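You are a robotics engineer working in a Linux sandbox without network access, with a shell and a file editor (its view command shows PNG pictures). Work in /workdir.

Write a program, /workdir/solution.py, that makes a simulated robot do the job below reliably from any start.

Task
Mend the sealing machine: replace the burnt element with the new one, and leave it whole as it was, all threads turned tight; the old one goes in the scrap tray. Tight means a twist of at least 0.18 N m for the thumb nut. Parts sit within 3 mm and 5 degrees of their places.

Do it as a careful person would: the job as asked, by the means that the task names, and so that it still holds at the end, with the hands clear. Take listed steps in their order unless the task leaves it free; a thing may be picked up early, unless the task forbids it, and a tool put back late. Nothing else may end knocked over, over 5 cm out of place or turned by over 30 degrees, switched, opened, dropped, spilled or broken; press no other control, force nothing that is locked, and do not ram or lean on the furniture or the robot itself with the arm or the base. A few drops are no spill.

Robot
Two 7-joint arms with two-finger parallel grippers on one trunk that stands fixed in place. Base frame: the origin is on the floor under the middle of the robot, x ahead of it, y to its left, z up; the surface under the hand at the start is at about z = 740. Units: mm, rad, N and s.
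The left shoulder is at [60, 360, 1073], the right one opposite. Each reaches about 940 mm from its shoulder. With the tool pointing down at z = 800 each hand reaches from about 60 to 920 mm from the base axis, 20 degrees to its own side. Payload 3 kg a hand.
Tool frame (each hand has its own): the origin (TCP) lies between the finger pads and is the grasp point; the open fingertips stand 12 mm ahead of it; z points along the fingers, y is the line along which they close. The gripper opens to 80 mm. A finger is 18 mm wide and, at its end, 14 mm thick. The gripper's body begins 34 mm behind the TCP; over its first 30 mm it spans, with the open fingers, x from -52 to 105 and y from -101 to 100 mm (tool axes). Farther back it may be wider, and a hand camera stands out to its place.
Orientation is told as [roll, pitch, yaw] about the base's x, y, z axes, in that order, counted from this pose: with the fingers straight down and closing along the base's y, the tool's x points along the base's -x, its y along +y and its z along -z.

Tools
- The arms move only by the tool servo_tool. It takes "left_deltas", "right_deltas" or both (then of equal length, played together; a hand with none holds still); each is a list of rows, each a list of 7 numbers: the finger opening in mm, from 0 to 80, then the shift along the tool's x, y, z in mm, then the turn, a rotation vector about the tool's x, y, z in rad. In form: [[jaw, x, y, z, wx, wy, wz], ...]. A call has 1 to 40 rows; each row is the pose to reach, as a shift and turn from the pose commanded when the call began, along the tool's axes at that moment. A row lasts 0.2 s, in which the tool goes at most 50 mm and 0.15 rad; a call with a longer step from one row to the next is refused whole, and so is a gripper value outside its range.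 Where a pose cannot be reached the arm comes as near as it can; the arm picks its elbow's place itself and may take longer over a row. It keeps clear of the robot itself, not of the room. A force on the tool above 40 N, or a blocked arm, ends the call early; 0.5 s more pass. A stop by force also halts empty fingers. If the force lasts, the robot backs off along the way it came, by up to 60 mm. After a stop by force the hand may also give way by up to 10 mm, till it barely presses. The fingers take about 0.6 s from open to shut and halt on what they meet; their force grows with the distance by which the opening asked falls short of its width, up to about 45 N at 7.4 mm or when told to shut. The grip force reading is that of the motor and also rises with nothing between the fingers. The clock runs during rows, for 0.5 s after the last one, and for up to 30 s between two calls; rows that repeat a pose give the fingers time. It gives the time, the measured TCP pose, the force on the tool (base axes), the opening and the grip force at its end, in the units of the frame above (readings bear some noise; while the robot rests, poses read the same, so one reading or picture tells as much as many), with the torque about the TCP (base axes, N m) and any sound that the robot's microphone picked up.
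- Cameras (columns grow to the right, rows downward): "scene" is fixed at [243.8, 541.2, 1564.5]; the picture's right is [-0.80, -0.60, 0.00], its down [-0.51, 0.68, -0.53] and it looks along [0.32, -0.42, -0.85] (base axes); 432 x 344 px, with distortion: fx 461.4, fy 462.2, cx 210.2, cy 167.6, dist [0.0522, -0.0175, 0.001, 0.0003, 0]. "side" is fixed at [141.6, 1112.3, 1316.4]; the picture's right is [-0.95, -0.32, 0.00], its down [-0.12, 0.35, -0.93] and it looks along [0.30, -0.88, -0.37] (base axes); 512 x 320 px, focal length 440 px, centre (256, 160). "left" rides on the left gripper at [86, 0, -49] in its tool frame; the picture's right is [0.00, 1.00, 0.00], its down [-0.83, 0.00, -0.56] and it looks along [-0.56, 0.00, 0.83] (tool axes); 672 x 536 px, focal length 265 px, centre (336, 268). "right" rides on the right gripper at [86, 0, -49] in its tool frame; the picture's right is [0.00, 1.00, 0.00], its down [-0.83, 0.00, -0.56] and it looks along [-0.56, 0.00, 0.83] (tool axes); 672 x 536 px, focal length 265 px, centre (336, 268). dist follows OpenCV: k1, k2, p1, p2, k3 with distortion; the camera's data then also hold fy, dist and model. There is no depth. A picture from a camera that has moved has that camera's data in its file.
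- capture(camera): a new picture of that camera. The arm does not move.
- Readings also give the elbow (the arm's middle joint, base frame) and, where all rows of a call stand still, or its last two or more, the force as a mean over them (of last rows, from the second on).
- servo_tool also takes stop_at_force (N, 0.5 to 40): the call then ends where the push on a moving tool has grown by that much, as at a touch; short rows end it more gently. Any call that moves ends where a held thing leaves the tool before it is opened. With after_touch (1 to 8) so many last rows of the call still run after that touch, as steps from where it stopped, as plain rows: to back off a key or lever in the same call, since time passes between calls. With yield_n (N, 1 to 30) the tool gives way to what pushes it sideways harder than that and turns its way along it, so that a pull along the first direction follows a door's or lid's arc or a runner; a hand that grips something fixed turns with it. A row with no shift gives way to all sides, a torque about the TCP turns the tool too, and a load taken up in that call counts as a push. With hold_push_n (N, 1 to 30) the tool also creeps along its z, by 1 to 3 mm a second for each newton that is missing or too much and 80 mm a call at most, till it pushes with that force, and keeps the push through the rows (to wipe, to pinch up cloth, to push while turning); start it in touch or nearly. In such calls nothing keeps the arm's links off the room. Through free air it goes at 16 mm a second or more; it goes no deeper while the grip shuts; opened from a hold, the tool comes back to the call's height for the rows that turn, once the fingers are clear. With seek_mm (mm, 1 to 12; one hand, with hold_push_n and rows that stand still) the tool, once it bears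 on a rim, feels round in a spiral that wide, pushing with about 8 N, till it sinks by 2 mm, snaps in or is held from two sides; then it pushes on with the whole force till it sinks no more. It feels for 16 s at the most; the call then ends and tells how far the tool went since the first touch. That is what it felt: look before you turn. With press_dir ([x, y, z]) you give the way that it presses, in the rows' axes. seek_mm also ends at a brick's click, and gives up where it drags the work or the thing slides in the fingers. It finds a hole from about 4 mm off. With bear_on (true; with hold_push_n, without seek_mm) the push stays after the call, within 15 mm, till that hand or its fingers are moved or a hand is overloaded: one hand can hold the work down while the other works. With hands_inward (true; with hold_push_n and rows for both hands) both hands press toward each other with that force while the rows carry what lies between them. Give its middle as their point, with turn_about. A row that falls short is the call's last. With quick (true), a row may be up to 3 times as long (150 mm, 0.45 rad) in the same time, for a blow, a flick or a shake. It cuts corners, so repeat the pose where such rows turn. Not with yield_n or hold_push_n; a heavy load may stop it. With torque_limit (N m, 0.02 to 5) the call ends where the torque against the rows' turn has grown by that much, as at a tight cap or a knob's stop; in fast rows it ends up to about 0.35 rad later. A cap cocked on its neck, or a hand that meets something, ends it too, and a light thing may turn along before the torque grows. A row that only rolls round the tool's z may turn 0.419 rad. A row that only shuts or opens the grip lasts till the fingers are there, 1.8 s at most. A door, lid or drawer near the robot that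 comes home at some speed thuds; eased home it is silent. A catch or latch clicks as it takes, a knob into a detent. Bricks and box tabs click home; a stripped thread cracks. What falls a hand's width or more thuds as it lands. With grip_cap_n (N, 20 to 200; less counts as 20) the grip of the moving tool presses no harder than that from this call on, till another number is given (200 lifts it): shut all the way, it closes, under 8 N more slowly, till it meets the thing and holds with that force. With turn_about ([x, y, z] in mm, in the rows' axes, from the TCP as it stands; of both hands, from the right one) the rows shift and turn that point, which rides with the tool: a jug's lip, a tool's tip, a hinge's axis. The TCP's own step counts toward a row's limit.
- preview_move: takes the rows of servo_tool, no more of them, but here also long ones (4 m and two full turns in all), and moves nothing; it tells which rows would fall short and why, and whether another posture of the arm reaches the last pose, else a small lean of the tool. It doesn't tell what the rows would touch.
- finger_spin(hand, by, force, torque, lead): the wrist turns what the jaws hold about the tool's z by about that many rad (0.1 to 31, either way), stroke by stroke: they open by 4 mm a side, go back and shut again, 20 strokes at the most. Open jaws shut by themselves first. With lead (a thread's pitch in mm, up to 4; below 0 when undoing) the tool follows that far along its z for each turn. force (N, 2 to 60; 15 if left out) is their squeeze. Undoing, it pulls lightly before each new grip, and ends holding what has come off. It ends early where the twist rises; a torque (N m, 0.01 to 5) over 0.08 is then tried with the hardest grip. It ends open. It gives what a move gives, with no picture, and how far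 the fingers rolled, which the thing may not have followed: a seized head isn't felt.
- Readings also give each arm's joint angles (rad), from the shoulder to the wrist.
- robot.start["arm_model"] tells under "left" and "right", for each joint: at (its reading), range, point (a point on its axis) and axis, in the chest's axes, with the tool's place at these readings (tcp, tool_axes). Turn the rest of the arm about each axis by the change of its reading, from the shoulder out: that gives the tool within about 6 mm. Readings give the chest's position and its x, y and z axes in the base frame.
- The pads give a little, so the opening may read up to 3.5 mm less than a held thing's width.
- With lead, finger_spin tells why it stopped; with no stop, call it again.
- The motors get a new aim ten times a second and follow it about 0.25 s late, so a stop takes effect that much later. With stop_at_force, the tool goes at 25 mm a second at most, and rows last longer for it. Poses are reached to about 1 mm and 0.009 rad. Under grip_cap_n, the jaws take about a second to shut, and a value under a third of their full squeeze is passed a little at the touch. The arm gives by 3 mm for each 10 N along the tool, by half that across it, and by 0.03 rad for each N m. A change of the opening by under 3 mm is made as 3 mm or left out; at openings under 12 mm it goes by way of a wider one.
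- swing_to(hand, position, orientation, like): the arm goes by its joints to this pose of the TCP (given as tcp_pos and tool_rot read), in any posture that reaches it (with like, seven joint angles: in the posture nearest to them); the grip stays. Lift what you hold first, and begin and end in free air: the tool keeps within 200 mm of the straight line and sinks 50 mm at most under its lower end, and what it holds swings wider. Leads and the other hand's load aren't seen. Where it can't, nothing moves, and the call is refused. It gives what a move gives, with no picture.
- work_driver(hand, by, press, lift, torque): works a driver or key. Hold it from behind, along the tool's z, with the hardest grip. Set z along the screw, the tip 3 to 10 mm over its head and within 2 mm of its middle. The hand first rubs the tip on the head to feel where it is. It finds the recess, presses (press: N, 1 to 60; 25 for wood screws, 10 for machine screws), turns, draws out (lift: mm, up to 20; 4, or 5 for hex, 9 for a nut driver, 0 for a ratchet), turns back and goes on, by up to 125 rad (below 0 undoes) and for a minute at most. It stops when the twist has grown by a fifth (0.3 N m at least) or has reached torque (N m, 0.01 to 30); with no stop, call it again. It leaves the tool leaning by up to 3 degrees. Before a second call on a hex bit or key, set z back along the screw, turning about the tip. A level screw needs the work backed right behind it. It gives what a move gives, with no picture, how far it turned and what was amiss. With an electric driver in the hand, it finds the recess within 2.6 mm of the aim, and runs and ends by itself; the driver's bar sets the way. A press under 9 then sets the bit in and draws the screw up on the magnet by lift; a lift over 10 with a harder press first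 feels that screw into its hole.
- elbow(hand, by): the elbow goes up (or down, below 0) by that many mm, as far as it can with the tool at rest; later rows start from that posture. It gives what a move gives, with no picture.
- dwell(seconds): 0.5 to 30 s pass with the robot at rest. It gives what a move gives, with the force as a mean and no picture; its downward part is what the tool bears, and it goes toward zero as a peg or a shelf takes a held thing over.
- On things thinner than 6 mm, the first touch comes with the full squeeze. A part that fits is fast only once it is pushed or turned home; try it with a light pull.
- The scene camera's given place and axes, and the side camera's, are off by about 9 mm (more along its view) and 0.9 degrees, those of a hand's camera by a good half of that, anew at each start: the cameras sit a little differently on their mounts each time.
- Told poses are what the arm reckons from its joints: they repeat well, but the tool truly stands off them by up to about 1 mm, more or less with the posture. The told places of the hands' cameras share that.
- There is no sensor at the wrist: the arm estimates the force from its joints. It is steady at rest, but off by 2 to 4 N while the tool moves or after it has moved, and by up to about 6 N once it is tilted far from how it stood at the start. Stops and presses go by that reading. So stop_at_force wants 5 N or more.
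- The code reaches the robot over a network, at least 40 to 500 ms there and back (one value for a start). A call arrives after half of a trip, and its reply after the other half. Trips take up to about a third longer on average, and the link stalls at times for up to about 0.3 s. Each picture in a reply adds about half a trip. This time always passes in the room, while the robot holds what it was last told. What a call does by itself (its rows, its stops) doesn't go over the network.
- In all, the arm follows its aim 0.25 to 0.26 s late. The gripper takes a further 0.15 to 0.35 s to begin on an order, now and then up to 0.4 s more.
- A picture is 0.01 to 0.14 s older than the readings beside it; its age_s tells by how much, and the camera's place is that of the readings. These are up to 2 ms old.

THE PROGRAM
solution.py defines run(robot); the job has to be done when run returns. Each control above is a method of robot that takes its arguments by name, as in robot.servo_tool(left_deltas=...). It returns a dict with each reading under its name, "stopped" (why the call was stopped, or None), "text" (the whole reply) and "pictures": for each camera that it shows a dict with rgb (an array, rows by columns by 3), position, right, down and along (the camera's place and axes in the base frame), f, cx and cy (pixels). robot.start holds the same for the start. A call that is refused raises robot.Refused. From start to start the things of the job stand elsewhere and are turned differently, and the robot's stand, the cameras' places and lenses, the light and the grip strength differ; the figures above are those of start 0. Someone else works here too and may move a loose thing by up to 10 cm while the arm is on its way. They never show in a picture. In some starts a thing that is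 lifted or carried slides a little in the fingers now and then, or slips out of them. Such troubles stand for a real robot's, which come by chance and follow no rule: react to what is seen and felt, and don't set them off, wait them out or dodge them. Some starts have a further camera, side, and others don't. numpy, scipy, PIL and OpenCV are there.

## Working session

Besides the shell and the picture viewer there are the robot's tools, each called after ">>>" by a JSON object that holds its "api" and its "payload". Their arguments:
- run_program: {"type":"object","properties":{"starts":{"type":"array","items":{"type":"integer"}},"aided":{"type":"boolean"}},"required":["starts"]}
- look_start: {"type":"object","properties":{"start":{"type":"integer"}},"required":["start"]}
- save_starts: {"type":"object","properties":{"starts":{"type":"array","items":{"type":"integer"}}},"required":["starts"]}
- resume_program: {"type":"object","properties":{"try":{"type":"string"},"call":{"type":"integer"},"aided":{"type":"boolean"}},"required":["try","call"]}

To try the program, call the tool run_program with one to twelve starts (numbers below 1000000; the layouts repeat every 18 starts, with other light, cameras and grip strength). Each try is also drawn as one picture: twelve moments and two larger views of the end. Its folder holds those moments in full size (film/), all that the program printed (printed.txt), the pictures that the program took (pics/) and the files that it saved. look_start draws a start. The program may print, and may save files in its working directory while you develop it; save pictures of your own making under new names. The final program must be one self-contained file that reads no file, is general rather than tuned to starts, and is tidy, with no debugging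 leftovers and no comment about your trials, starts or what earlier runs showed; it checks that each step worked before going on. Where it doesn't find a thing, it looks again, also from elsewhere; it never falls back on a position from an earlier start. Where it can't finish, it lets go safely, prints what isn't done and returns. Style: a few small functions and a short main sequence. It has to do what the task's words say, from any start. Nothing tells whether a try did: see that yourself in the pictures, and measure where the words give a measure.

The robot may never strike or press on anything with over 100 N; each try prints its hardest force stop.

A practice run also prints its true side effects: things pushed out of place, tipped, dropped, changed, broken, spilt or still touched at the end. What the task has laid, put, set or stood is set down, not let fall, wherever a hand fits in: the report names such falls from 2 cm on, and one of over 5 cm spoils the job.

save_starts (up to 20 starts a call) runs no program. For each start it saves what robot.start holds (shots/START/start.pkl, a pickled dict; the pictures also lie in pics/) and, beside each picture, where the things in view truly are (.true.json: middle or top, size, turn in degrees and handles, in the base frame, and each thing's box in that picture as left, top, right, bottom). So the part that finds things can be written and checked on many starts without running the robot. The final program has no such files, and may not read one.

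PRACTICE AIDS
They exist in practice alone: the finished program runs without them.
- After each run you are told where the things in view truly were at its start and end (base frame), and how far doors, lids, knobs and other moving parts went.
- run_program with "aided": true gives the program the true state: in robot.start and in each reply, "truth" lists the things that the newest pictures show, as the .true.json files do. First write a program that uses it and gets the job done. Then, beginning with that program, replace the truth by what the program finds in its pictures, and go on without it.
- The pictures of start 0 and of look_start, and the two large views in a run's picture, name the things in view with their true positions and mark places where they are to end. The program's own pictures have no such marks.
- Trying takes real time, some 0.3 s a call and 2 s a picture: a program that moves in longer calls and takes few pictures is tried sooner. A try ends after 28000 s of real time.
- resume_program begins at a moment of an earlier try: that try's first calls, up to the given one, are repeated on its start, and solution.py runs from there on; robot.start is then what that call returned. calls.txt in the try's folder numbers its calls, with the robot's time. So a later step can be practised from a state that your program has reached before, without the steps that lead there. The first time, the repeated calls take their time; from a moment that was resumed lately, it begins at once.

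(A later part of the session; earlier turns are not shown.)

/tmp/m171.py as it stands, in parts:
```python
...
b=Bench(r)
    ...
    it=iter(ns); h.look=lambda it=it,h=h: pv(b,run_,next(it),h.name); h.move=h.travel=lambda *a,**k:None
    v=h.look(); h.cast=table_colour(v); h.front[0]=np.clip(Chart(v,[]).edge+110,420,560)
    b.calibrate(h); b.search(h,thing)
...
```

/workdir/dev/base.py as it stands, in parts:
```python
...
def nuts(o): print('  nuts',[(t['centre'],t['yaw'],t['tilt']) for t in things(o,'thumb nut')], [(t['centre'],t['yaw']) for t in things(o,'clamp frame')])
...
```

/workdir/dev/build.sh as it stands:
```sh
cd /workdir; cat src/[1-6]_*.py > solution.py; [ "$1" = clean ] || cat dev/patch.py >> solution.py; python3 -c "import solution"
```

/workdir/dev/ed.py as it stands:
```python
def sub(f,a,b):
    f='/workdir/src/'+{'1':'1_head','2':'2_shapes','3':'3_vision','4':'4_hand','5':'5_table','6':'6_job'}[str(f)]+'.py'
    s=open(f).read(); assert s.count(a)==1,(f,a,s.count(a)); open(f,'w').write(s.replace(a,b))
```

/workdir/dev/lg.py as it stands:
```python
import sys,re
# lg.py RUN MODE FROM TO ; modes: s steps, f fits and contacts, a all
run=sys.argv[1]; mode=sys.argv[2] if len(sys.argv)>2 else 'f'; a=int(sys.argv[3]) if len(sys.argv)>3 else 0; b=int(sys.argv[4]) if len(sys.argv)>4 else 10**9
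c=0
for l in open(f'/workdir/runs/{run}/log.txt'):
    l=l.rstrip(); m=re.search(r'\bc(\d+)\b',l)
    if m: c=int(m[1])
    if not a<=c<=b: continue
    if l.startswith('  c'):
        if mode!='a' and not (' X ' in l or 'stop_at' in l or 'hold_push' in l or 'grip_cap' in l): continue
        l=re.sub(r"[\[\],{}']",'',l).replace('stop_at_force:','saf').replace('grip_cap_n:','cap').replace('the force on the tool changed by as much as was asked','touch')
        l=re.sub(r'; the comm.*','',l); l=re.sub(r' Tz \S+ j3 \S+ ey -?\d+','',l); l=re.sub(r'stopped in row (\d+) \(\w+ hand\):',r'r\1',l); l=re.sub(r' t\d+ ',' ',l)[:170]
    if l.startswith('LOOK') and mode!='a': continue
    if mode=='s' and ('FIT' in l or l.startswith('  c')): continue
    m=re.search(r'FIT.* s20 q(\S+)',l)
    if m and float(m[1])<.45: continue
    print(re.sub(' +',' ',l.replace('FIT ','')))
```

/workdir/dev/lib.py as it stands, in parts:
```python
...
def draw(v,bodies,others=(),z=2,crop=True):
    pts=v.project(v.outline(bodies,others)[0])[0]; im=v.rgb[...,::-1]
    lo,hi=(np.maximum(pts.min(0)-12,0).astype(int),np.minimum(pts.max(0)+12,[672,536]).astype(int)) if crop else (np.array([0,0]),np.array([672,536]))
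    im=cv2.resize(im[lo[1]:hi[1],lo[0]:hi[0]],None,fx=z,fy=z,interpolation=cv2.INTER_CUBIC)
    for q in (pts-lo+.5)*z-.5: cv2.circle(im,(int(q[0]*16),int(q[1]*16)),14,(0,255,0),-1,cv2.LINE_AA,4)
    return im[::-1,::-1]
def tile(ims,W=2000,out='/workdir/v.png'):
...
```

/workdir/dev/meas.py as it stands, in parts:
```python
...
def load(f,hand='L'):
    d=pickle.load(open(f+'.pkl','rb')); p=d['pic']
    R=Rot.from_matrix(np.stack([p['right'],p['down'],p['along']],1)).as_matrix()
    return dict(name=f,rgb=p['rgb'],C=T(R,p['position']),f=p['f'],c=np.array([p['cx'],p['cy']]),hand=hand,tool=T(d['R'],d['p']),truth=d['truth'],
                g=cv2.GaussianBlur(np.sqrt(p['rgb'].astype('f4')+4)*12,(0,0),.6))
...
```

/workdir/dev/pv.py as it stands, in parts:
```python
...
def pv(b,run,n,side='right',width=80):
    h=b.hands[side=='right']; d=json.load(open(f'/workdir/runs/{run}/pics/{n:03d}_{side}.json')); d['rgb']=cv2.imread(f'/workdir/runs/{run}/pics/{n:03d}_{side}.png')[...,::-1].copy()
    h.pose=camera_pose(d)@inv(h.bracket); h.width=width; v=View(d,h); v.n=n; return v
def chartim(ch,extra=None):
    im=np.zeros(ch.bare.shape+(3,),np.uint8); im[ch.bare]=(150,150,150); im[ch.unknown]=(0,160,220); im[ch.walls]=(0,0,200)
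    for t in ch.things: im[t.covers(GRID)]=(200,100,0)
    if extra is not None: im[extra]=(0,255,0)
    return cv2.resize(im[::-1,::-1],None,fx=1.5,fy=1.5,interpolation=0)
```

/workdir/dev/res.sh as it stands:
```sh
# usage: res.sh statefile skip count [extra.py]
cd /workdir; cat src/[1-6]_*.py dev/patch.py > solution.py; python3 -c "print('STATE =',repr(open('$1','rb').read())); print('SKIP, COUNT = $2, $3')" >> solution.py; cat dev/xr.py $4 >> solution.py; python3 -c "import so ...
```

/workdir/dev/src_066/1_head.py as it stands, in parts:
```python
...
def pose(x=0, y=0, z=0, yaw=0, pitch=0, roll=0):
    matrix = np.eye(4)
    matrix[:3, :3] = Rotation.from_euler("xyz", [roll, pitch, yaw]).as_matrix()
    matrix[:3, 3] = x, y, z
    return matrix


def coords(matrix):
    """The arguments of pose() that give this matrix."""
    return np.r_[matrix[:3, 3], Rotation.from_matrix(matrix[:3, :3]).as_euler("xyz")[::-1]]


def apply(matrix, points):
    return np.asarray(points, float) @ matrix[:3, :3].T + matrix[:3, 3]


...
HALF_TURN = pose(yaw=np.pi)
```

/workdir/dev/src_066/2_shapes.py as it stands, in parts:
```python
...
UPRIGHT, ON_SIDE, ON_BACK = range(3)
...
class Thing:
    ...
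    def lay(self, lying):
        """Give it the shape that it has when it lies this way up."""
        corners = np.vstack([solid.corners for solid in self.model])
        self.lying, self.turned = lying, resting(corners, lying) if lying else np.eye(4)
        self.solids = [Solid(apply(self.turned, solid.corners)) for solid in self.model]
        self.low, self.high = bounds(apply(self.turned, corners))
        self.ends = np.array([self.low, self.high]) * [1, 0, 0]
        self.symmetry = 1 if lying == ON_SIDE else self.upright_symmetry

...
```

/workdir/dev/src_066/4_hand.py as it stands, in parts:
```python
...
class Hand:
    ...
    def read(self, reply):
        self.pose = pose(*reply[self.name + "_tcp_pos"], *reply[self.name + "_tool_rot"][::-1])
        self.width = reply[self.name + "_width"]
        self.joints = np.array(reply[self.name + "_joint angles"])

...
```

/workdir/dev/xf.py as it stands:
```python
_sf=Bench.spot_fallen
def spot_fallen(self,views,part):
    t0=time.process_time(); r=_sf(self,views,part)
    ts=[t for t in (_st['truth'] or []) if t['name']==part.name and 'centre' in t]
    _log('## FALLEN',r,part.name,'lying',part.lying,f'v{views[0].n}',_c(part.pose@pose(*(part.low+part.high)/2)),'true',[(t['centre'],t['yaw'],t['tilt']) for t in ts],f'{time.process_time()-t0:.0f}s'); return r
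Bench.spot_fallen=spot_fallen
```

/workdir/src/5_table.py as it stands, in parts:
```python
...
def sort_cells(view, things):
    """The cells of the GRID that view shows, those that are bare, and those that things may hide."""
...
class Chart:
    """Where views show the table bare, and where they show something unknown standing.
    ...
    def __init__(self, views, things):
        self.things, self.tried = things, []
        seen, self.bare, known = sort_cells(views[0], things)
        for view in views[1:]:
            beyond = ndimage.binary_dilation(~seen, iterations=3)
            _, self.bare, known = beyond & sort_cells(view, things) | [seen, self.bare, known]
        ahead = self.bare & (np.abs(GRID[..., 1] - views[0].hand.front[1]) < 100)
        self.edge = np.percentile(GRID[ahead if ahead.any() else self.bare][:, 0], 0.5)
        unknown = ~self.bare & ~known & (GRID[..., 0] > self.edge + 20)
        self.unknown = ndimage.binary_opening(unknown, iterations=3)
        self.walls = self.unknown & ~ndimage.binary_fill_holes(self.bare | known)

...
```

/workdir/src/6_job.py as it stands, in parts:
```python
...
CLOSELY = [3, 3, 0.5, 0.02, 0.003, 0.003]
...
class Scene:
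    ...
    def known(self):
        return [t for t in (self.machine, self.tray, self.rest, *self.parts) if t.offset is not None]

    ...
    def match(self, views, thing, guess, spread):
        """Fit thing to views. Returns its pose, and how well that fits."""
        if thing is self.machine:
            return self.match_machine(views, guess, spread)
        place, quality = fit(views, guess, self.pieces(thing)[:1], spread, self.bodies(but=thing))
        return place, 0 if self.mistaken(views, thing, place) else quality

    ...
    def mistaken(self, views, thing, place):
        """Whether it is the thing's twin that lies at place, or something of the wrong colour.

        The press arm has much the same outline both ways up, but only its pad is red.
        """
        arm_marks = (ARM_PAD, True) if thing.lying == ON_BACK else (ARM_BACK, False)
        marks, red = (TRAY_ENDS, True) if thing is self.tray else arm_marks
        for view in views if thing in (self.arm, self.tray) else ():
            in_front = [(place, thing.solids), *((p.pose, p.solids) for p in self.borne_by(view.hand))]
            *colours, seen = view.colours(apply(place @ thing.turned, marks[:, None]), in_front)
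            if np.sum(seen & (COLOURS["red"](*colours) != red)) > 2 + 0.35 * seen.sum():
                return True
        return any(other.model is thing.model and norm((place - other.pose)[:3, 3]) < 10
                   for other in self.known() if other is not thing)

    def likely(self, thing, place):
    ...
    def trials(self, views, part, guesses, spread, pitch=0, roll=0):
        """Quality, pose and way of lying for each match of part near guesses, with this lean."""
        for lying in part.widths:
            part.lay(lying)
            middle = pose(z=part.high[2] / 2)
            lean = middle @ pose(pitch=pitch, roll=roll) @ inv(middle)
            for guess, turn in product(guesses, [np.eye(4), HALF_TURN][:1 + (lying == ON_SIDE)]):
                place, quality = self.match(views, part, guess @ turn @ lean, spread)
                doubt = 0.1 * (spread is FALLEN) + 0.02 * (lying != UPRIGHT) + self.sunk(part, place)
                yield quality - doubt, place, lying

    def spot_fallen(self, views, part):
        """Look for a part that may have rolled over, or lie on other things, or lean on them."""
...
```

```bash
cd /workdir; cat > /tmp/o171.py <<'E'
src=open('/tmp/m171.py').read().replace('Chart(v,[])','Chart([v],[])'); exec(src)
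nut=b.nuts[0]
ims=[]
for ns in ((128,135,140),(148,154,158),(166,172,178)):
    vs=[pv(b,run_,n) for n in ns]
    print(b.spot_fallen(vs,nut),nut.lying,coords(nut.pose), b.match(vs,nut,nut.pose,CLOSELY)[1])
    for v in vs:
        im=draw(v,[(nut.pose,nut.solids)],crop=False,z=1); ims.append(im)
tile(ims,W=2100)
E
python3 /tmp/o171.py; sed -n 75,210p src/3_vision.py
```

```text
left [ 2.848  0.011 12.456  0.003 -0.006 -0.009] [420 300 900] [359.686  40.992 798.     -1.58    0.      0.   ] [391.393 345.929 756.032   2.835  -0.     -0.001]
right [ 2.15   5.754 10.149  0.004 -0.002 -0.006] [ 420 -250  900] [359.983  41.488 798.     -1.574   0.      0.   ] [ 442.469 -238.463  740.       0.083    0.       0.   ]
True [ 597.556 -372.004  740.07     0.286    0.001    0.   ]
True 0 [353.251 144.947 811.703  -0.001  -0.002   0.324] 0.512876763432504
True 1 [361.279 146.328 801.17    3.132  -0.017   0.899] 0.5184527720642882
True 1 [361.012 145.493 808.726  -0.016   0.002  -1.522] 0.7091970794497197
        plane /= norm(plane @ self.camera[:3, :2], axis=1, keepdims=True) + 1e-9
        across = plane @ self.camera[:3, :2]
        shift = plane @ origin[:3, :3] * (self.focal / depth)[:, None]
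        motion = np.c_[shift, np.cross(apply(inv(origin), points), shift)[:, ::-1]]
        line = pixels[:, None] + np.arange(-2 * reach, 2 * reach + 1)[:, None] / 2 * across[:, None]
        along = across[:, None, ::-1] * [1, -1]
        gx, gy = [sum(sample(slope, line + k * along) for k in (-1.2, 0, 1.2)) / 3
                  for slope in self.slopes]
        nx, ny = across.T[..., None, None]
        strength = norm(gx * nx + gy * ny, axis=2) - 0.7 * norm(gy * nx - gx * ny, axis=2)
        return ndimage.white_tophat(np.maximum(strength, 0), (1, 15)), motion


def sample(image, pixels):
    return cv2.remap(image, pixels.astype("f4"), None, cv2.INTER_CUBIC)


def best_guess(strength, motion, spread):
    """The change of pose within spread that lays the most of the outline on edges."""
    middle = strength.shape[1] // 2
    blur = np.median(norm(motion * spread, axis=1)) / 6
    merit = ndimage.gaussian_filter1d(strength / (strength + 6), max(blur, 0.8), axis=1)
    scaled = motion * (spread + 1e-6)
    leverage = (scaled @ inv(scaled.T @ scaled + 10 * np.eye(6)) * scaled).sum(1)
    leverage = np.minimum(leverage, 8 * leverage.mean())
    some = RANDOM.choice(len(motion), 400, p=leverage / leverage.sum())
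    guesses = RANDOM.uniform(-1, 1, (2500, 6)) * spread
    index = np.clip(2 * motion[some] @ guesses.T + middle + 0.5, 0, 2 * middle).astype(int)
    return guesses[np.take_along_axis(merit[some], index, 1).sum(0).argmax()]


def nearest_edges(strength):
    """For each outline point, the offset in pixels of the likeliest edge, and trust in it."""
    offsets = (np.arange(strength.shape[1]) - strength.shape[1] // 2)[1:-1] / 2
    left, top, right = strength[:, :-2], strength[:, 1:-1], strength[:, 2:]
    peaks = np.where((top > left) & (top >= right), top, 0)
    best = np.arange(len(top)), (np.sqrt(peaks) * np.exp(-(offsets / 2.5) ** 2)).argmax(1)
    fine = (left - right)[best] / np.minimum((left - 2 * top + right)[best], -1e-6) / 4
    return offsets[best[1]] + np.clip(fine, -0.5, 0.5), np.clip((peaks[best] - 0.7) / 3, 0, 1)


def adjustment(strength, motion, spread, drift, width):
    """The small change of pose that lays the outline on the edges within about width pixels, and
    how well each point then lies on one. drift is the change that was made before."""
    offsets, trust = nearest_edges(strength)
    change = np.zeros(6)
    for _ in range(6):
        weight = trust / (1 + ((offsets - motion @ change) / width) ** 2) ** 2 / 4
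        change = np.linalg.solve(motion.T * weight @ motion + np.diag(spread ** -2),
                                 motion.T @ (weight * offsets) - drift / spread ** 2)
    return change, trust * np.exp(-(offsets - motion @ change) ** 4)


def fit(views, guess, pieces, spread, others=()):
    """Refine the pose of pieces, a list of (offset, solids), that is known to within spread.

    Returns the pose, and the share of the outline that lies on edges.
    """
    spread, place = np.array(spread, float), guess
    for reach, scale in (36, 1), (20, 0.5), (30, np.eye(6)[0]), (10, 0.2), (4, 1.5), (4, 0.8), (4, 0.5):
        bodies = [(place @ offset, solids) for offset, solids in pieces]
        outlines = [(view, *view.outline(bodies, others)) for view in views]
        probes = [view.probe(place, points, steps, reach)
                  for view, points, steps in outlines if len(points) > 11]
        if not probes:
            return guess, 0
        strength, motion = map(np.vstack, zip(*probes))
        if reach > 4:
            change = best_guess(strength, motion, spread * scale)
        else:
            change, hits = adjustment(strength, motion, spread, coords(inv(guess) @ place), scale)
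        place = place @ pose(*change)
    say = motion[:, :2] ** 2 + 0.015 * (motion[:, :2] ** 2).mean()
    in_sight = len(hits) / sum(len(view.outline(bodies, [])[0]) for view in views)
    return place, np.sqrt(np.prod(hits @ say / say.sum(0))) * min(1, 2.5 * in_sight)


def patches(view, thing, height):
    """Which cells of the GRID show the colour of thing, if that stands at this height."""
    bottom, top = bounds(max(thing.solids, key=lambda solid: solid.volume).corners[:, 2])
    masks = []
    for z in (bottom, top) if top - bottom > 20 else (top,):
        a, b, light, seen = view.colours(GRID + [0, 0, height + z])
        contrast = ndimage.white_tophat(light, 17) - ndimage.black_tophat(light, 17)
        mask = ndimage.binary_closing(thing.colour(a, b, contrast) & seen,
                                      iterations=int((thing.high - thing.low)[1] / 10))
        masks.append(ndimage.binary_fill_holes(mask))
    return np.all(masks, 0)


def grain(view, height):
    """Edges on the GRID as complex numbers: how clear each is, and twice the angle of its normal."""
    *_, light, seen = view.colours(GRID + [0, 0, height])
    gx, gy = np.gradient(light)
    slope = (gx + 1j * gy) ** 2 * ndimage.binary_erosion(seen, iterations=2)
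    return ndimage.uniform_filter(slope, 2) / (ndimage.uniform_filter(np.abs(slope), 2) + 0.02 ** 2)


def mean_over(image, stencil):
    return cv2.filter2D(image.astype("f4"), -1, (stencil / stencil.sum()).astype("f4"))


def candidates(view, thing, height, count=3):
    """Rough poses at this height, near the thing's last, with patches of its colour and size.

    Bare steel has no colour of its own, so there the edges of its ends and sides count.
    """
    middle, half = (thing.low + thing.high)[:2] / 2, (thing.high - thing.low)[:2] / 2
    cues = patches(view, thing, height) if thing.colour else grain(view, height + 2.5)
    steps = np.arange(-int(norm(half) / CELL) - 5, int(norm(half) / CELL) + 6) * CELL
    square = np.dstack([*np.meshgrid(steps, steps, indexing="ij"), np.zeros((len(steps),) * 2)])
    yaws = np.arange(0, np.pi, 0.05) if thing.symmetry < 3 else [0]
    scores = []
    for yaw in yaws:
        outside = np.abs(apply(pose(yaw=-yaw), square)[..., :2]) - half
        beyond = outside.max(-1)
        if thing.colour:
            scores.append(mean_over(cues, beyond < 0) - mean_over(cues, np.abs(beyond - 6) < 6))
        else:
            crosswise = (cues * np.exp(-2j * yaw)).real
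            ends, sides = [mean_over(sign * crosswise, (np.abs(beyond) < 3) & (outside.argmax(-1) == k))
                           for k, sign in enumerate(BOTH)]
            scores.append(np.sqrt(ends.clip(0) * sides.clip(0)))
    score, turn = np.max(scores, 0), np.argmax(scores, 0)
    if thing.offset is not None:
        score[norm(GRID[..., :2] - thing.pose[:2, 3], axis=2) > 230] = 0
    for _ in range(count):
        cell = np.unravel_index(score.argmax(), score.shape)
        if score[cell] < 0.2:
            return
        for flip in (0, np.pi) if thing.symmetry == 1 else (0,):
            yield pose(*GRID[cell][:2], height, yaws[turn[cell]] - flip) @ pose(*-middle)
        score[norm(GRID - GRID[cell], axis=2) < 30] = 0
```

View /workdir/v.png

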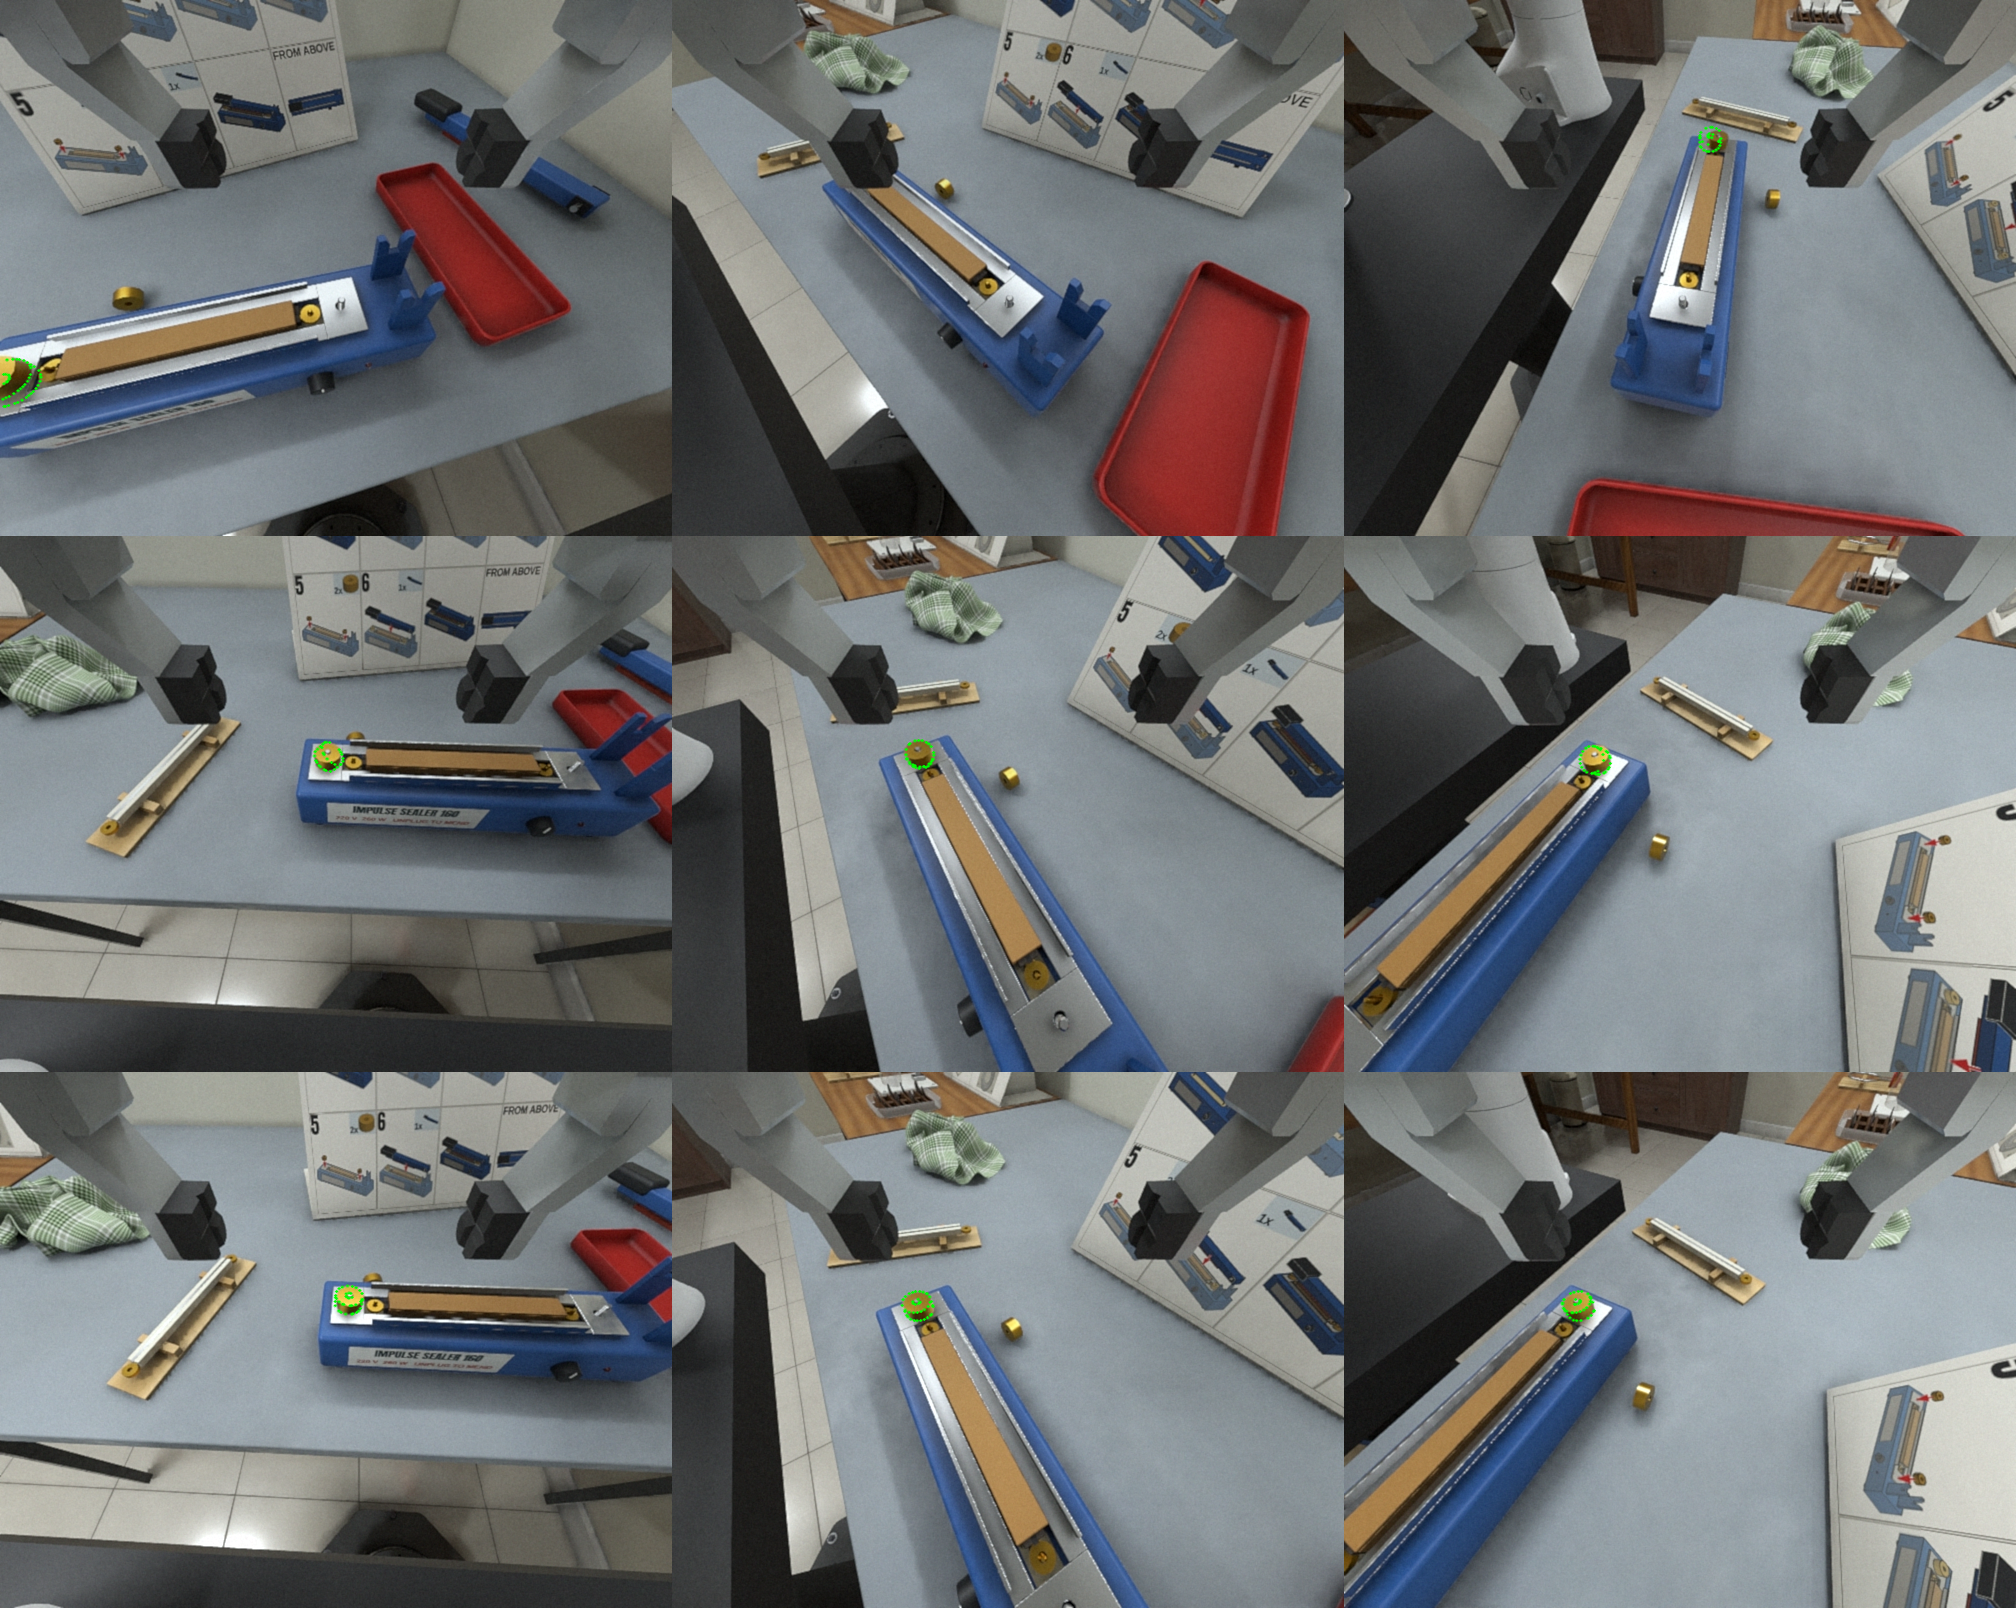

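```bash
cd /workdir; python3 - <<'E'
exec(open('dev/ed.py').read())
sub(2,'''        self.ends = np.array([self.low, self.high]) * [1, 0, 0]
''','''        self.middle, self.ends = (self.low + self.high) / 2, np.array([self.low, self.high]) * [1, 0, 0]
''')
sub(3,'''    middle, half = (thing.low + thing.high)[:2] / 2, (thing.high - thing.low)[:2] / 2
''','''    middle, half = thing.middle[:2], (thing.high - thing.low)[:2] / 2
''')
sub(6,'''        return any(other.model is thing.model and norm((place - other.pose)[:3, 3]) < 10
                   for other in self.known() if other is not thing)
''','''        return any(norm(apply(place, thing.middle) - apply(other.pose, other.middle)) < 16
                   for other in self.known() if other.model is thing.model and other is not thing)
''')
sub(6,'''            for guess, turn in product(guesses, [np.eye(4), HALF_TURN][:1 + (lying == ON_SIDE)]):
                place, quality = self.match(views, part, guess @ turn @ lean, spread)
''','''            yaws, play = [0, np.pi][:1 + (lying == ON_SIDE)], 0
            if part in self.nuts and lying == ON_SIDE:  # On its rim it may face any way.
                yaws, play = np.arange(4) * np.pi / 4, np.array([0, 0, 0, 0.35, 0, 0])
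            for guess, yaw in product(guesses, yaws):
                place, quality = self.match(views, part, guess @ pose(yaw=yaw) @ lean, np.add(spread, play))
''')
E
cat >> /tmp/o171.py <<'E'
R_,L_=pv(b,run_,144),pv(b,run_,22,'left')
ims=[]
for views in ([R_],[R_,L_]):
    ch=Chart(views,b.known()); ims.append(chartim(ch))
    for f in (ch.free_grip,ch.free_drag):
        try: r=f(nut); print(f.__name__,coords(r[0]),coords(r[1])[:2] if np.ndim(r[1]) else r[1])
        except Trouble as e: print(f.__name__,e)
cv2.imwrite('/workdir/v1.png',np.vstack(ims))
E
sed -i 's/^nut=b.nuts\[0\]/nut=b.nuts[0]; nut.put(pose(360,-76,TABLE))/' /tmp/o171.py; time python3 /tmp/o171.py
```

```text
left [ 2.848  0.011 12.456  0.003 -0.006 -0.009] [420 300 900] [359.686  40.992 798.     -1.58    0.      0.   ] [391.393 345.929 756.032   2.835  -0.     -0.001]
right [ 2.15   5.754 10.149  0.004 -0.002 -0.006] [ 420 -250  900] [359.983  41.488 798.     -1.574   0.      0.   ] [ 442.469 -238.463  740.       0.083    0.       0.   ]
True [ 597.556 -372.004  740.07     0.286    0.001    0.   ]
True 1 [445.365 127.052 739.897   1.705   0.     -0.001] 0.8636152122424509
True 1 [445.045 126.388 740.13    1.707  -0.     -0.   ] 0.6893577662736728
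True 1 [444.785 126.38  740.323   1.721  -0.      0.   ] 0.6889564849975763
free_grip the fingers cannot get at the thumb nut
free_drag the fingers cannot get at the thumb nut
free_grip the fingers cannot get at the thumb nut
free_drag [448.335 126.38  777.071   3.142  -0.3     0.   ] [55.  0.]
real	1m46.887s
user	2m54.564s
sys	0m2.139s
```

```bash
cd /workdir; python3 - <<'E'
import pickle,numpy as np
st=pickle.load(open('dev/s171.pkl','rb'))
m=np.eye(4); m[:3,3]=360,-76,740
st['things'][4]=(None,m.tolist()); st['astray']=[False,True,False,False,False,False,False]
for t in st['things']: print(t[0],np.round(np.array(t[1])[:3,3]))
pickle.dump(st,open('dev/s171.pkl','wb'))
E
sh dev/res.sh dev/s171.pkl 1 1 dev/xf.py && echo built
```

```text
None [360.  41. 798.]
None [ 442. -238.  740.]
None [391. 346. 740.]
None [ 598. -372.  740.]
None [360. -76. 740.]
machine [-117.    0.    5.]
machine [0. 0. 2.]
machine [0. 0. 0.]
machine [0. 0. 0.]
None [391. 346. 756.]
built
```

>>> {"api": "resume_program", "payload": {"try": "066_start171", "call": 97, "aided": true}}

```text
start 171: the program ran to its end; ended at 598 s after 102 calls; force stops 0; side effects: none; picture: runs/067_start171/film.png
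truly, at the start (base frame, mm): sealing machine middle [354.0, 21.0, 795.0], turned -90.0 degrees; new element middle [391.0, 347.0, 760.0], turned -17.0 degrees; tape cover middle [360.0, 41.0, 804.0], turned -90.0 degrees; clamp frame middle [360.0, 41.0, 805.0], turned -90.0 degrees; press arm middle [360.0, 28.0, 834.0], turned -90.0 degrees; thumb nut middle [360.0, 158.0, 809.0], turned -90.0 degrees; thumb nut middle [360.0, -76.0, 809.0], turned -90.0 degrees; burnt element middle [360.0, 41.0, 802.0], turned -90.0 degrees; scrap tray top [440.0, -237.0, 744.0], turned 95.0 degrees; leaflet middle [738.0, 32.0, 873.0], turned -79.0 degrees; scrap tray middle [440.0, -237.0, 752.0], turned -85.0 degrees; spares rest middle [391.0, 347.0, 748.0], turned -107.0 degrees
truly, at the end (base frame, mm): sealing machine middle [354.0, 20.0, 795.0], turned -91.0 degrees; new element middle [391.0, 347.0, 760.0], turned -17.0 degrees; tape cover middle [361.0, 40.0, 804.0], turned -90.0 degrees; clamp frame middle [361.0, 41.0, 806.0], turned -91.0 degrees; press arm middle [586.0, -376.0, 763.0], turned -163.0 degrees; thumb nut middle [361.0, 157.0, 809.0], turned -90.0 degrees; thumb nut middle [541.0, -128.0, 746.0], turned 22.0 degrees; burnt element middle [361.0, 40.0, 802.0], turned -91.0 degrees; scrap tray top [440.0, -237.0, 744.0], turned 95.0 degrees; spares rest middle [391.0, 347.0, 748.0], turned -107.0 degrees; scrap tray middle [440.0, -237.0, 752.0], turned -85.0 degrees
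Trying again: the fingers cannot get at the thumb nut.
Trying again: the fingers cannot get at the thumb nut.
```

```bash
cd /workdir; python3 dev/lg.py 067_start171 s | tail -60
```

```text
== park thumb nut c1 t0 cpu1
== look_round thumb nut c3 t0 cpu2
## FALLEN True thumb nut lying 1 v4 444.9 126.5 753.0 | 1684 0 -0 true [([361.0, 157.0, 809.0], -90.0, 0), ([445.0, 126.0, 753.0], 97.0, 90)] 2s
 -> look_round None 444.9 126.5 740.4 | 1684 0 -0
== take thumb nut c18 t368 cpu6
== retrieve thumb nut c18 t368 cpu6
== drag thumb nut c18 t368 cpu7
 -> drag None 499.9 126.5 740.4 | 1684 0 -0
!! TROUBLE retrieve the fingers cannot get at the thumb nut
 -> retrieve None 499.9 126.5 740.4 | 1684 0 -0
!! TROUBLE take the fingers cannot get at the thumb nut
 -> take None 499.9 126.5 740.4 | 1684 0 -0
!! TROUBLE park the fingers cannot get at the thumb nut
 -> park None 499.9 126.5 740.4 | 1684 0 -0
== park thumb nut c27 t398 cpu8
== look_round thumb nut c34 t412 cpu9
## FALLEN True thumb nut lying 1 v9 467.1 126.9 752.5 | 1574 0 0 true [([361.0, 157.0, 809.0], -90.0, 0), ([467.0, 127.0, 753.0], 90.0, 90)] 16s
 -> look_round None 467.1 126.9 739.9 | 1574 0 0
== take thumb nut c47 t438 cpu27
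== retrieve thumb nut c47 t438 cpu27
== drag thumb nut c47 t438 cpu28
 -> drag None 506.0 88.0 739.9 | 1574 0 0
!! TROUBLE retrieve the fingers cannot get at the thumb nut
 -> retrieve None 506.0 88.0 739.9 | 1574 0 0
!! TROUBLE take the fingers cannot get at the thumb nut
 -> take None 506.0 88.0 739.9 | 1574 0 0
!! TROUBLE park the fingers cannot get at the thumb nut
 -> park None 506.0 88.0 739.9 | 1574 0 0
== park thumb nut c57 t484 cpu29
== look_round thumb nut c63 t496 cpu30
## FALLEN True thumb nut lying 0 v14 496.2 111.7 746.3 | 2353 0 -0 true [([361.0, 157.0, 809.0], -90.0, 0), ([496.0, 112.0, 746.0], 137.0, 0)] 18s
 -> look_round None 496.2 111.7 740.3 | 2353 0 -0
== take thumb nut c77 t521 cpu49
== retrieve thumb nut c77 t521 cpu49
 -> retrieve right 0.2 -0.1 -14.7 | 0 1 0
 -> take right 0.2 -0.1 -14.7 | 0 1 0
== set_down thumb nut c86 t562 cpu53
 -> set_down None 541.0 -127.9 740.0 | 329 0 0
 -> park None 540.6 -128.2 740.0 | 329 -0 0
END 597.6 102 53.334227601
```

View /workdir/runs/067_start171/film.png

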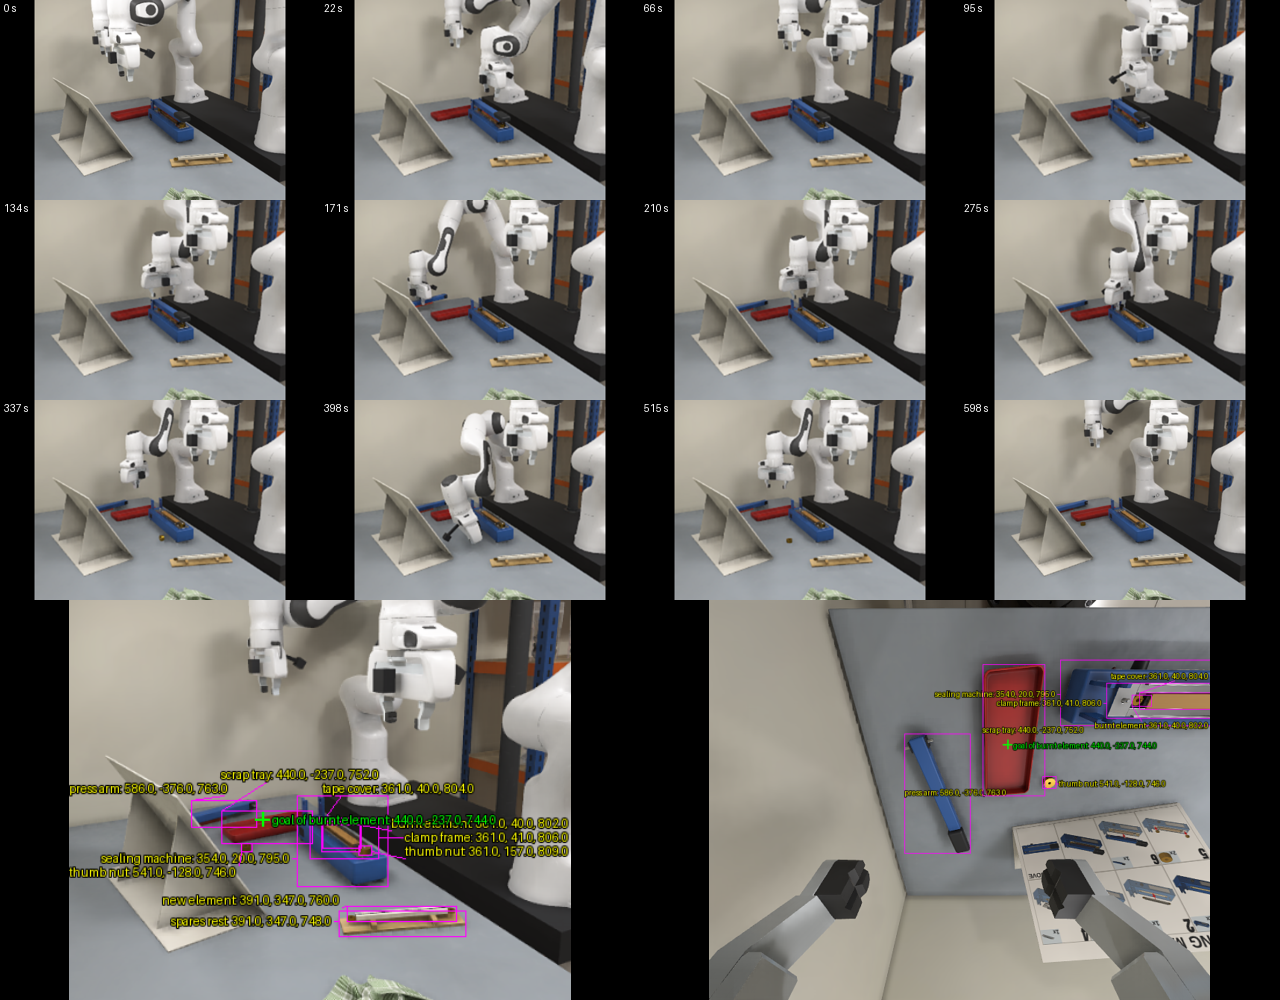

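```bash
cd /workdir; python3 - <<'E'
exec(open('dev/ed.py').read())
sub(2,'''        self.middle, self.ends = (self.low + self.high) / 2, np.array([self.low, self.high]) * [1, 0, 0]
''','''        self.middle = (self.low + self.high) / 2
        self.ends = np.array([self.low, self.high]) * [1, 0, 0]
''')
sub(6,'''            yaws, play = [0, np.pi][:1 + (lying == ON_SIDE)], 0
            if part in self.nuts and lying == ON_SIDE:  # On its rim it may face any way.
                yaws, play = np.arange(4) * np.pi / 4, np.array([0, 0, 0, 0.35, 0, 0])
            for guess, yaw in product(guesses, yaws):
                place, quality = self.match(views, part, guess @ pose(yaw=yaw) @ lean, np.add(spread, play))
''','''            yaws, wide = [0, np.pi][:1 + (lying == ON_SIDE)], spread
            if part in self.nuts and lying == ON_SIDE:  # On its rim it may face any way.
                yaws, wide = np.arange(4) * np.pi / 4, np.add(spread, [0, 0, 0, 0.35, 0, 0])
            for guess, yaw in product(guesses, yaws):
                place, quality = self.match(views, part, guess @ pose(yaw=yaw) @ lean, wide)
''')
sub(5,'''            _, self.bare, known = beyond & sort_cells(view, things) | [seen, self.bare, known]
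''','''            _, bare, hidden = sort_cells(view, things)
            self.bare, known = self.bare | bare & beyond, known | hidden & beyond
''')
E
sh dev/build.sh clean; python3 -m pyflakes solution.py; awk '{ if (length($0)>103) print FILENAME": "FNR": "length($0) }' solution.py; diff dev/solution_066.py solution.py; python3 /tmp/o171.py | tail -7; grep -n "#" solution.py
```

```text
solution.py: 444: 104
solution.py: 505: 104
solution.py: 1134: 104
221a222
>         self.middle = (self.low + self.high) / 2
491c492
<     middle, half = (thing.low + thing.high)[:2] / 2, (thing.high - thing.low)[:2] / 2
---
>     middle, half = thing.middle[:2], (thing.high - thing.low)[:2] / 2
697a699,709
> def sort_cells(view, things):
>     """The cells of the GRID that view shows, those that are bare, and those that things may hide."""
>     a, b, light, seen = view.colours(GRID + [0, 0, TABLE])
>     tint = np.hypot(cv2.blur(a, (3, 3)), cv2.blur(b, (3, 3)))
>     plain = seen & (tint < 0.08) & (ndimage.gaussian_gradient_magnitude(light, 1) < 0.04)
>     areas, _ = ndimage.label(ndimage.binary_opening(plain, iterations=2))
>     boxes = [(t.pose, [block(*np.c_[t.low - 25, t.high + 25])]) for t in things]
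>     hidden = view.hidden((GRID + [0, 0, TABLE]).reshape(-1, 3), boxes).reshape(seen.shape)
>     return seen, areas == np.bincount(areas[areas > 0]).argmax(), seen & hidden
> 
> 
699c711
<     """Where a view shows the table bare, and where it shows something unknown standing.
---
>     """Where views show the table bare, and where they show something unknown standing.
701c713,714
<     What is unknown counts as LOW if the table shows all round it, and else as a wall.
---
>     Further views only fill in what the first does not show. What is unknown counts as LOW if the
>     table shows all round it, and else as a wall.
704,709c717
<     def __init__(self, view, things):
<         a, b, light, seen = view.colours(GRID + [0, 0, TABLE])
<         tint = np.hypot(cv2.blur(a, (3, 3)), cv2.blur(b, (3, 3)))
<         plain = seen & (tint < 0.08) & (ndimage.gaussian_gradient_magnitude(light, 1) < 0.04)
<         areas, _ = ndimage.label(ndimage.binary_opening(plain, iterations=2))
<         self.bare = areas == np.bincount(areas[areas > 0]).argmax()
---
>     def __init__(self, views, things):
711,713c719,724
<         boxes = [(t.pose, [block(*np.c_[t.low - 25, t.high + 25])]) for t in things]
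<         known = seen & view.hidden((GRID + [0, 0, TABLE]).reshape(-1, 3), boxes).reshape(seen.shape)
<         ahead = self.bare & (np.abs(GRID[..., 1] - view.hand.front[1]) < 100)
---
>         seen, self.bare, known = sort_cells(views[0], things)
>         for view in views[1:]:
>             beyond = ndimage.binary_dilation(~seen, iterations=3)
>             _, bare, hidden = sort_cells(view, things)
>             self.bare, known = self.bare | bare & beyond, known | hidden & beyond
>         ahead = self.bare & (np.abs(GRID[..., 1] - views[0].hand.front[1]) < 100)
931,932c942,943
<         return any(other.model is thing.model and norm((place - other.pose)[:3, 3]) < 10
<                    for other in self.known() if other is not thing)
---
>         return any(norm(apply(place, thing.middle) - apply(other.pose, other.middle)) < 16
>                    for other in self.known() if other.model is thing.model and other is not thing)
969,970c980,984
<             for guess, turn in product(guesses, [np.eye(4), HALF_TURN][:1 + (lying == ON_SIDE)]):
<                 place, quality = self.match(views, part, guess @ turn @ lean, spread)
---
>             yaws, wide = [0, np.pi][:1 + (lying == ON_SIDE)], spread
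>             if part in self.nuts and lying == ON_SIDE:  # On its rim it may face any way.
>                 yaws, wide = np.arange(4) * np.pi / 4, np.add(spread, [0, 0, 0, 0.35, 0, 0])
>             for guess, yaw in product(guesses, yaws):
>                 place, quality = self.match(views, part, guess @ pose(yaw=yaw) @ lean, wide)
1333c1347
<             hand.front[0] = np.clip(Chart(view, []).edge + 110, 420, 560)
---
>             hand.front[0] = np.clip(Chart([view], []).edge + 110, 420, 560)
1342,1343c1356,1358
<         view = part.hand.look()
<         self.chart = Chart(view, self.known())
---
>         views = [part.hand.look()]
>         views += [hand.look() for hand in self.hands if part.astray and hand is not part.hand]
>         self.chart = Chart(views, self.known())
1346c1361
<             self.chart = Chart(view, self.known())
---
>             self.chart = Chart(views, self.known())
True 1 [445.365 127.052 739.897   1.705   0.     -0.001] 0.8636152122424509
True 1 [445.045 126.388 740.13    1.707  -0.     -0.   ] 0.6893577662736728
True 1 [444.785 126.38  740.323   1.721  -0.      0.   ] 0.6889564849975763
free_grip the fingers cannot get at the thumb nut
free_drag the fingers cannot get at the thumb nut
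free_grip the fingers cannot get at the thumb nut
free_drag [448.335 126.38  777.071   3.142  -0.3     0.   ] [55.  0.]
26:# ---------------------------------------------------------------- poses
62:# ---------------------------------------------------------------- shapes
177:# Colours are tests on a = log(red / green) and b = log(blue / green), both counted from the
178:# table's, and on the log of the brightness against the surroundings.
312:# ---------------------------------------------------------------- pictures
520:# ---------------------------------------------------------------- hands
679:# ---------------------------------------------------------------- the table
828:            part.tilt *= 0.8  # A hand that leans less needs less room.
834:# ---------------------------------------------------------------- the job
981:            if part in self.nuts and lying == ON_SIDE:  # On its rim it may face any way.
1281:                if part is self.cover:  # No pin centres it lengthwise.
python3.13: No module named pyflakes
```

```bash
cd /workdir; cp solution.py dev/solution_068.py; mkdir -p dev/src_068; cp src/* dev/src_068/; tail -22 solution.py
```

```text
                self.put_back(part)
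        self.withdraw()


def run(robot):
    bench = Bench(robot)
    steps = [(bench.park, part) for part in (bench.arm, *bench.nuts, bench.frame, bench.cover)]
    steps += [(bench.scrap, bench.old), (bench.refit, bench.new), (bench.refit, bench.cover)]
    steps += [(bench.clamp, bench.frame)] + [(bench.refit, nut) for nut in bench.nuts[::-1]]
    steps += [(bench.tighten, nut) for nut in bench.nuts] + [(bench.refit, bench.arm)]
    try:
        bench.survey()
        while steps:
            persist(*steps[0])
            steps.pop(0)
    except (Trouble, robot.Refused) as trouble:
        left = ", ".join(f"{step.__name__} the {part.name}" for step, part in steps)
        print(f"Stopped: {trouble}. Not done: {left}.")
    try:
        bench.finish()
    except (Trouble, robot.Refused) as trouble:
        print(f"The hands are not clear: {trouble}.")
```

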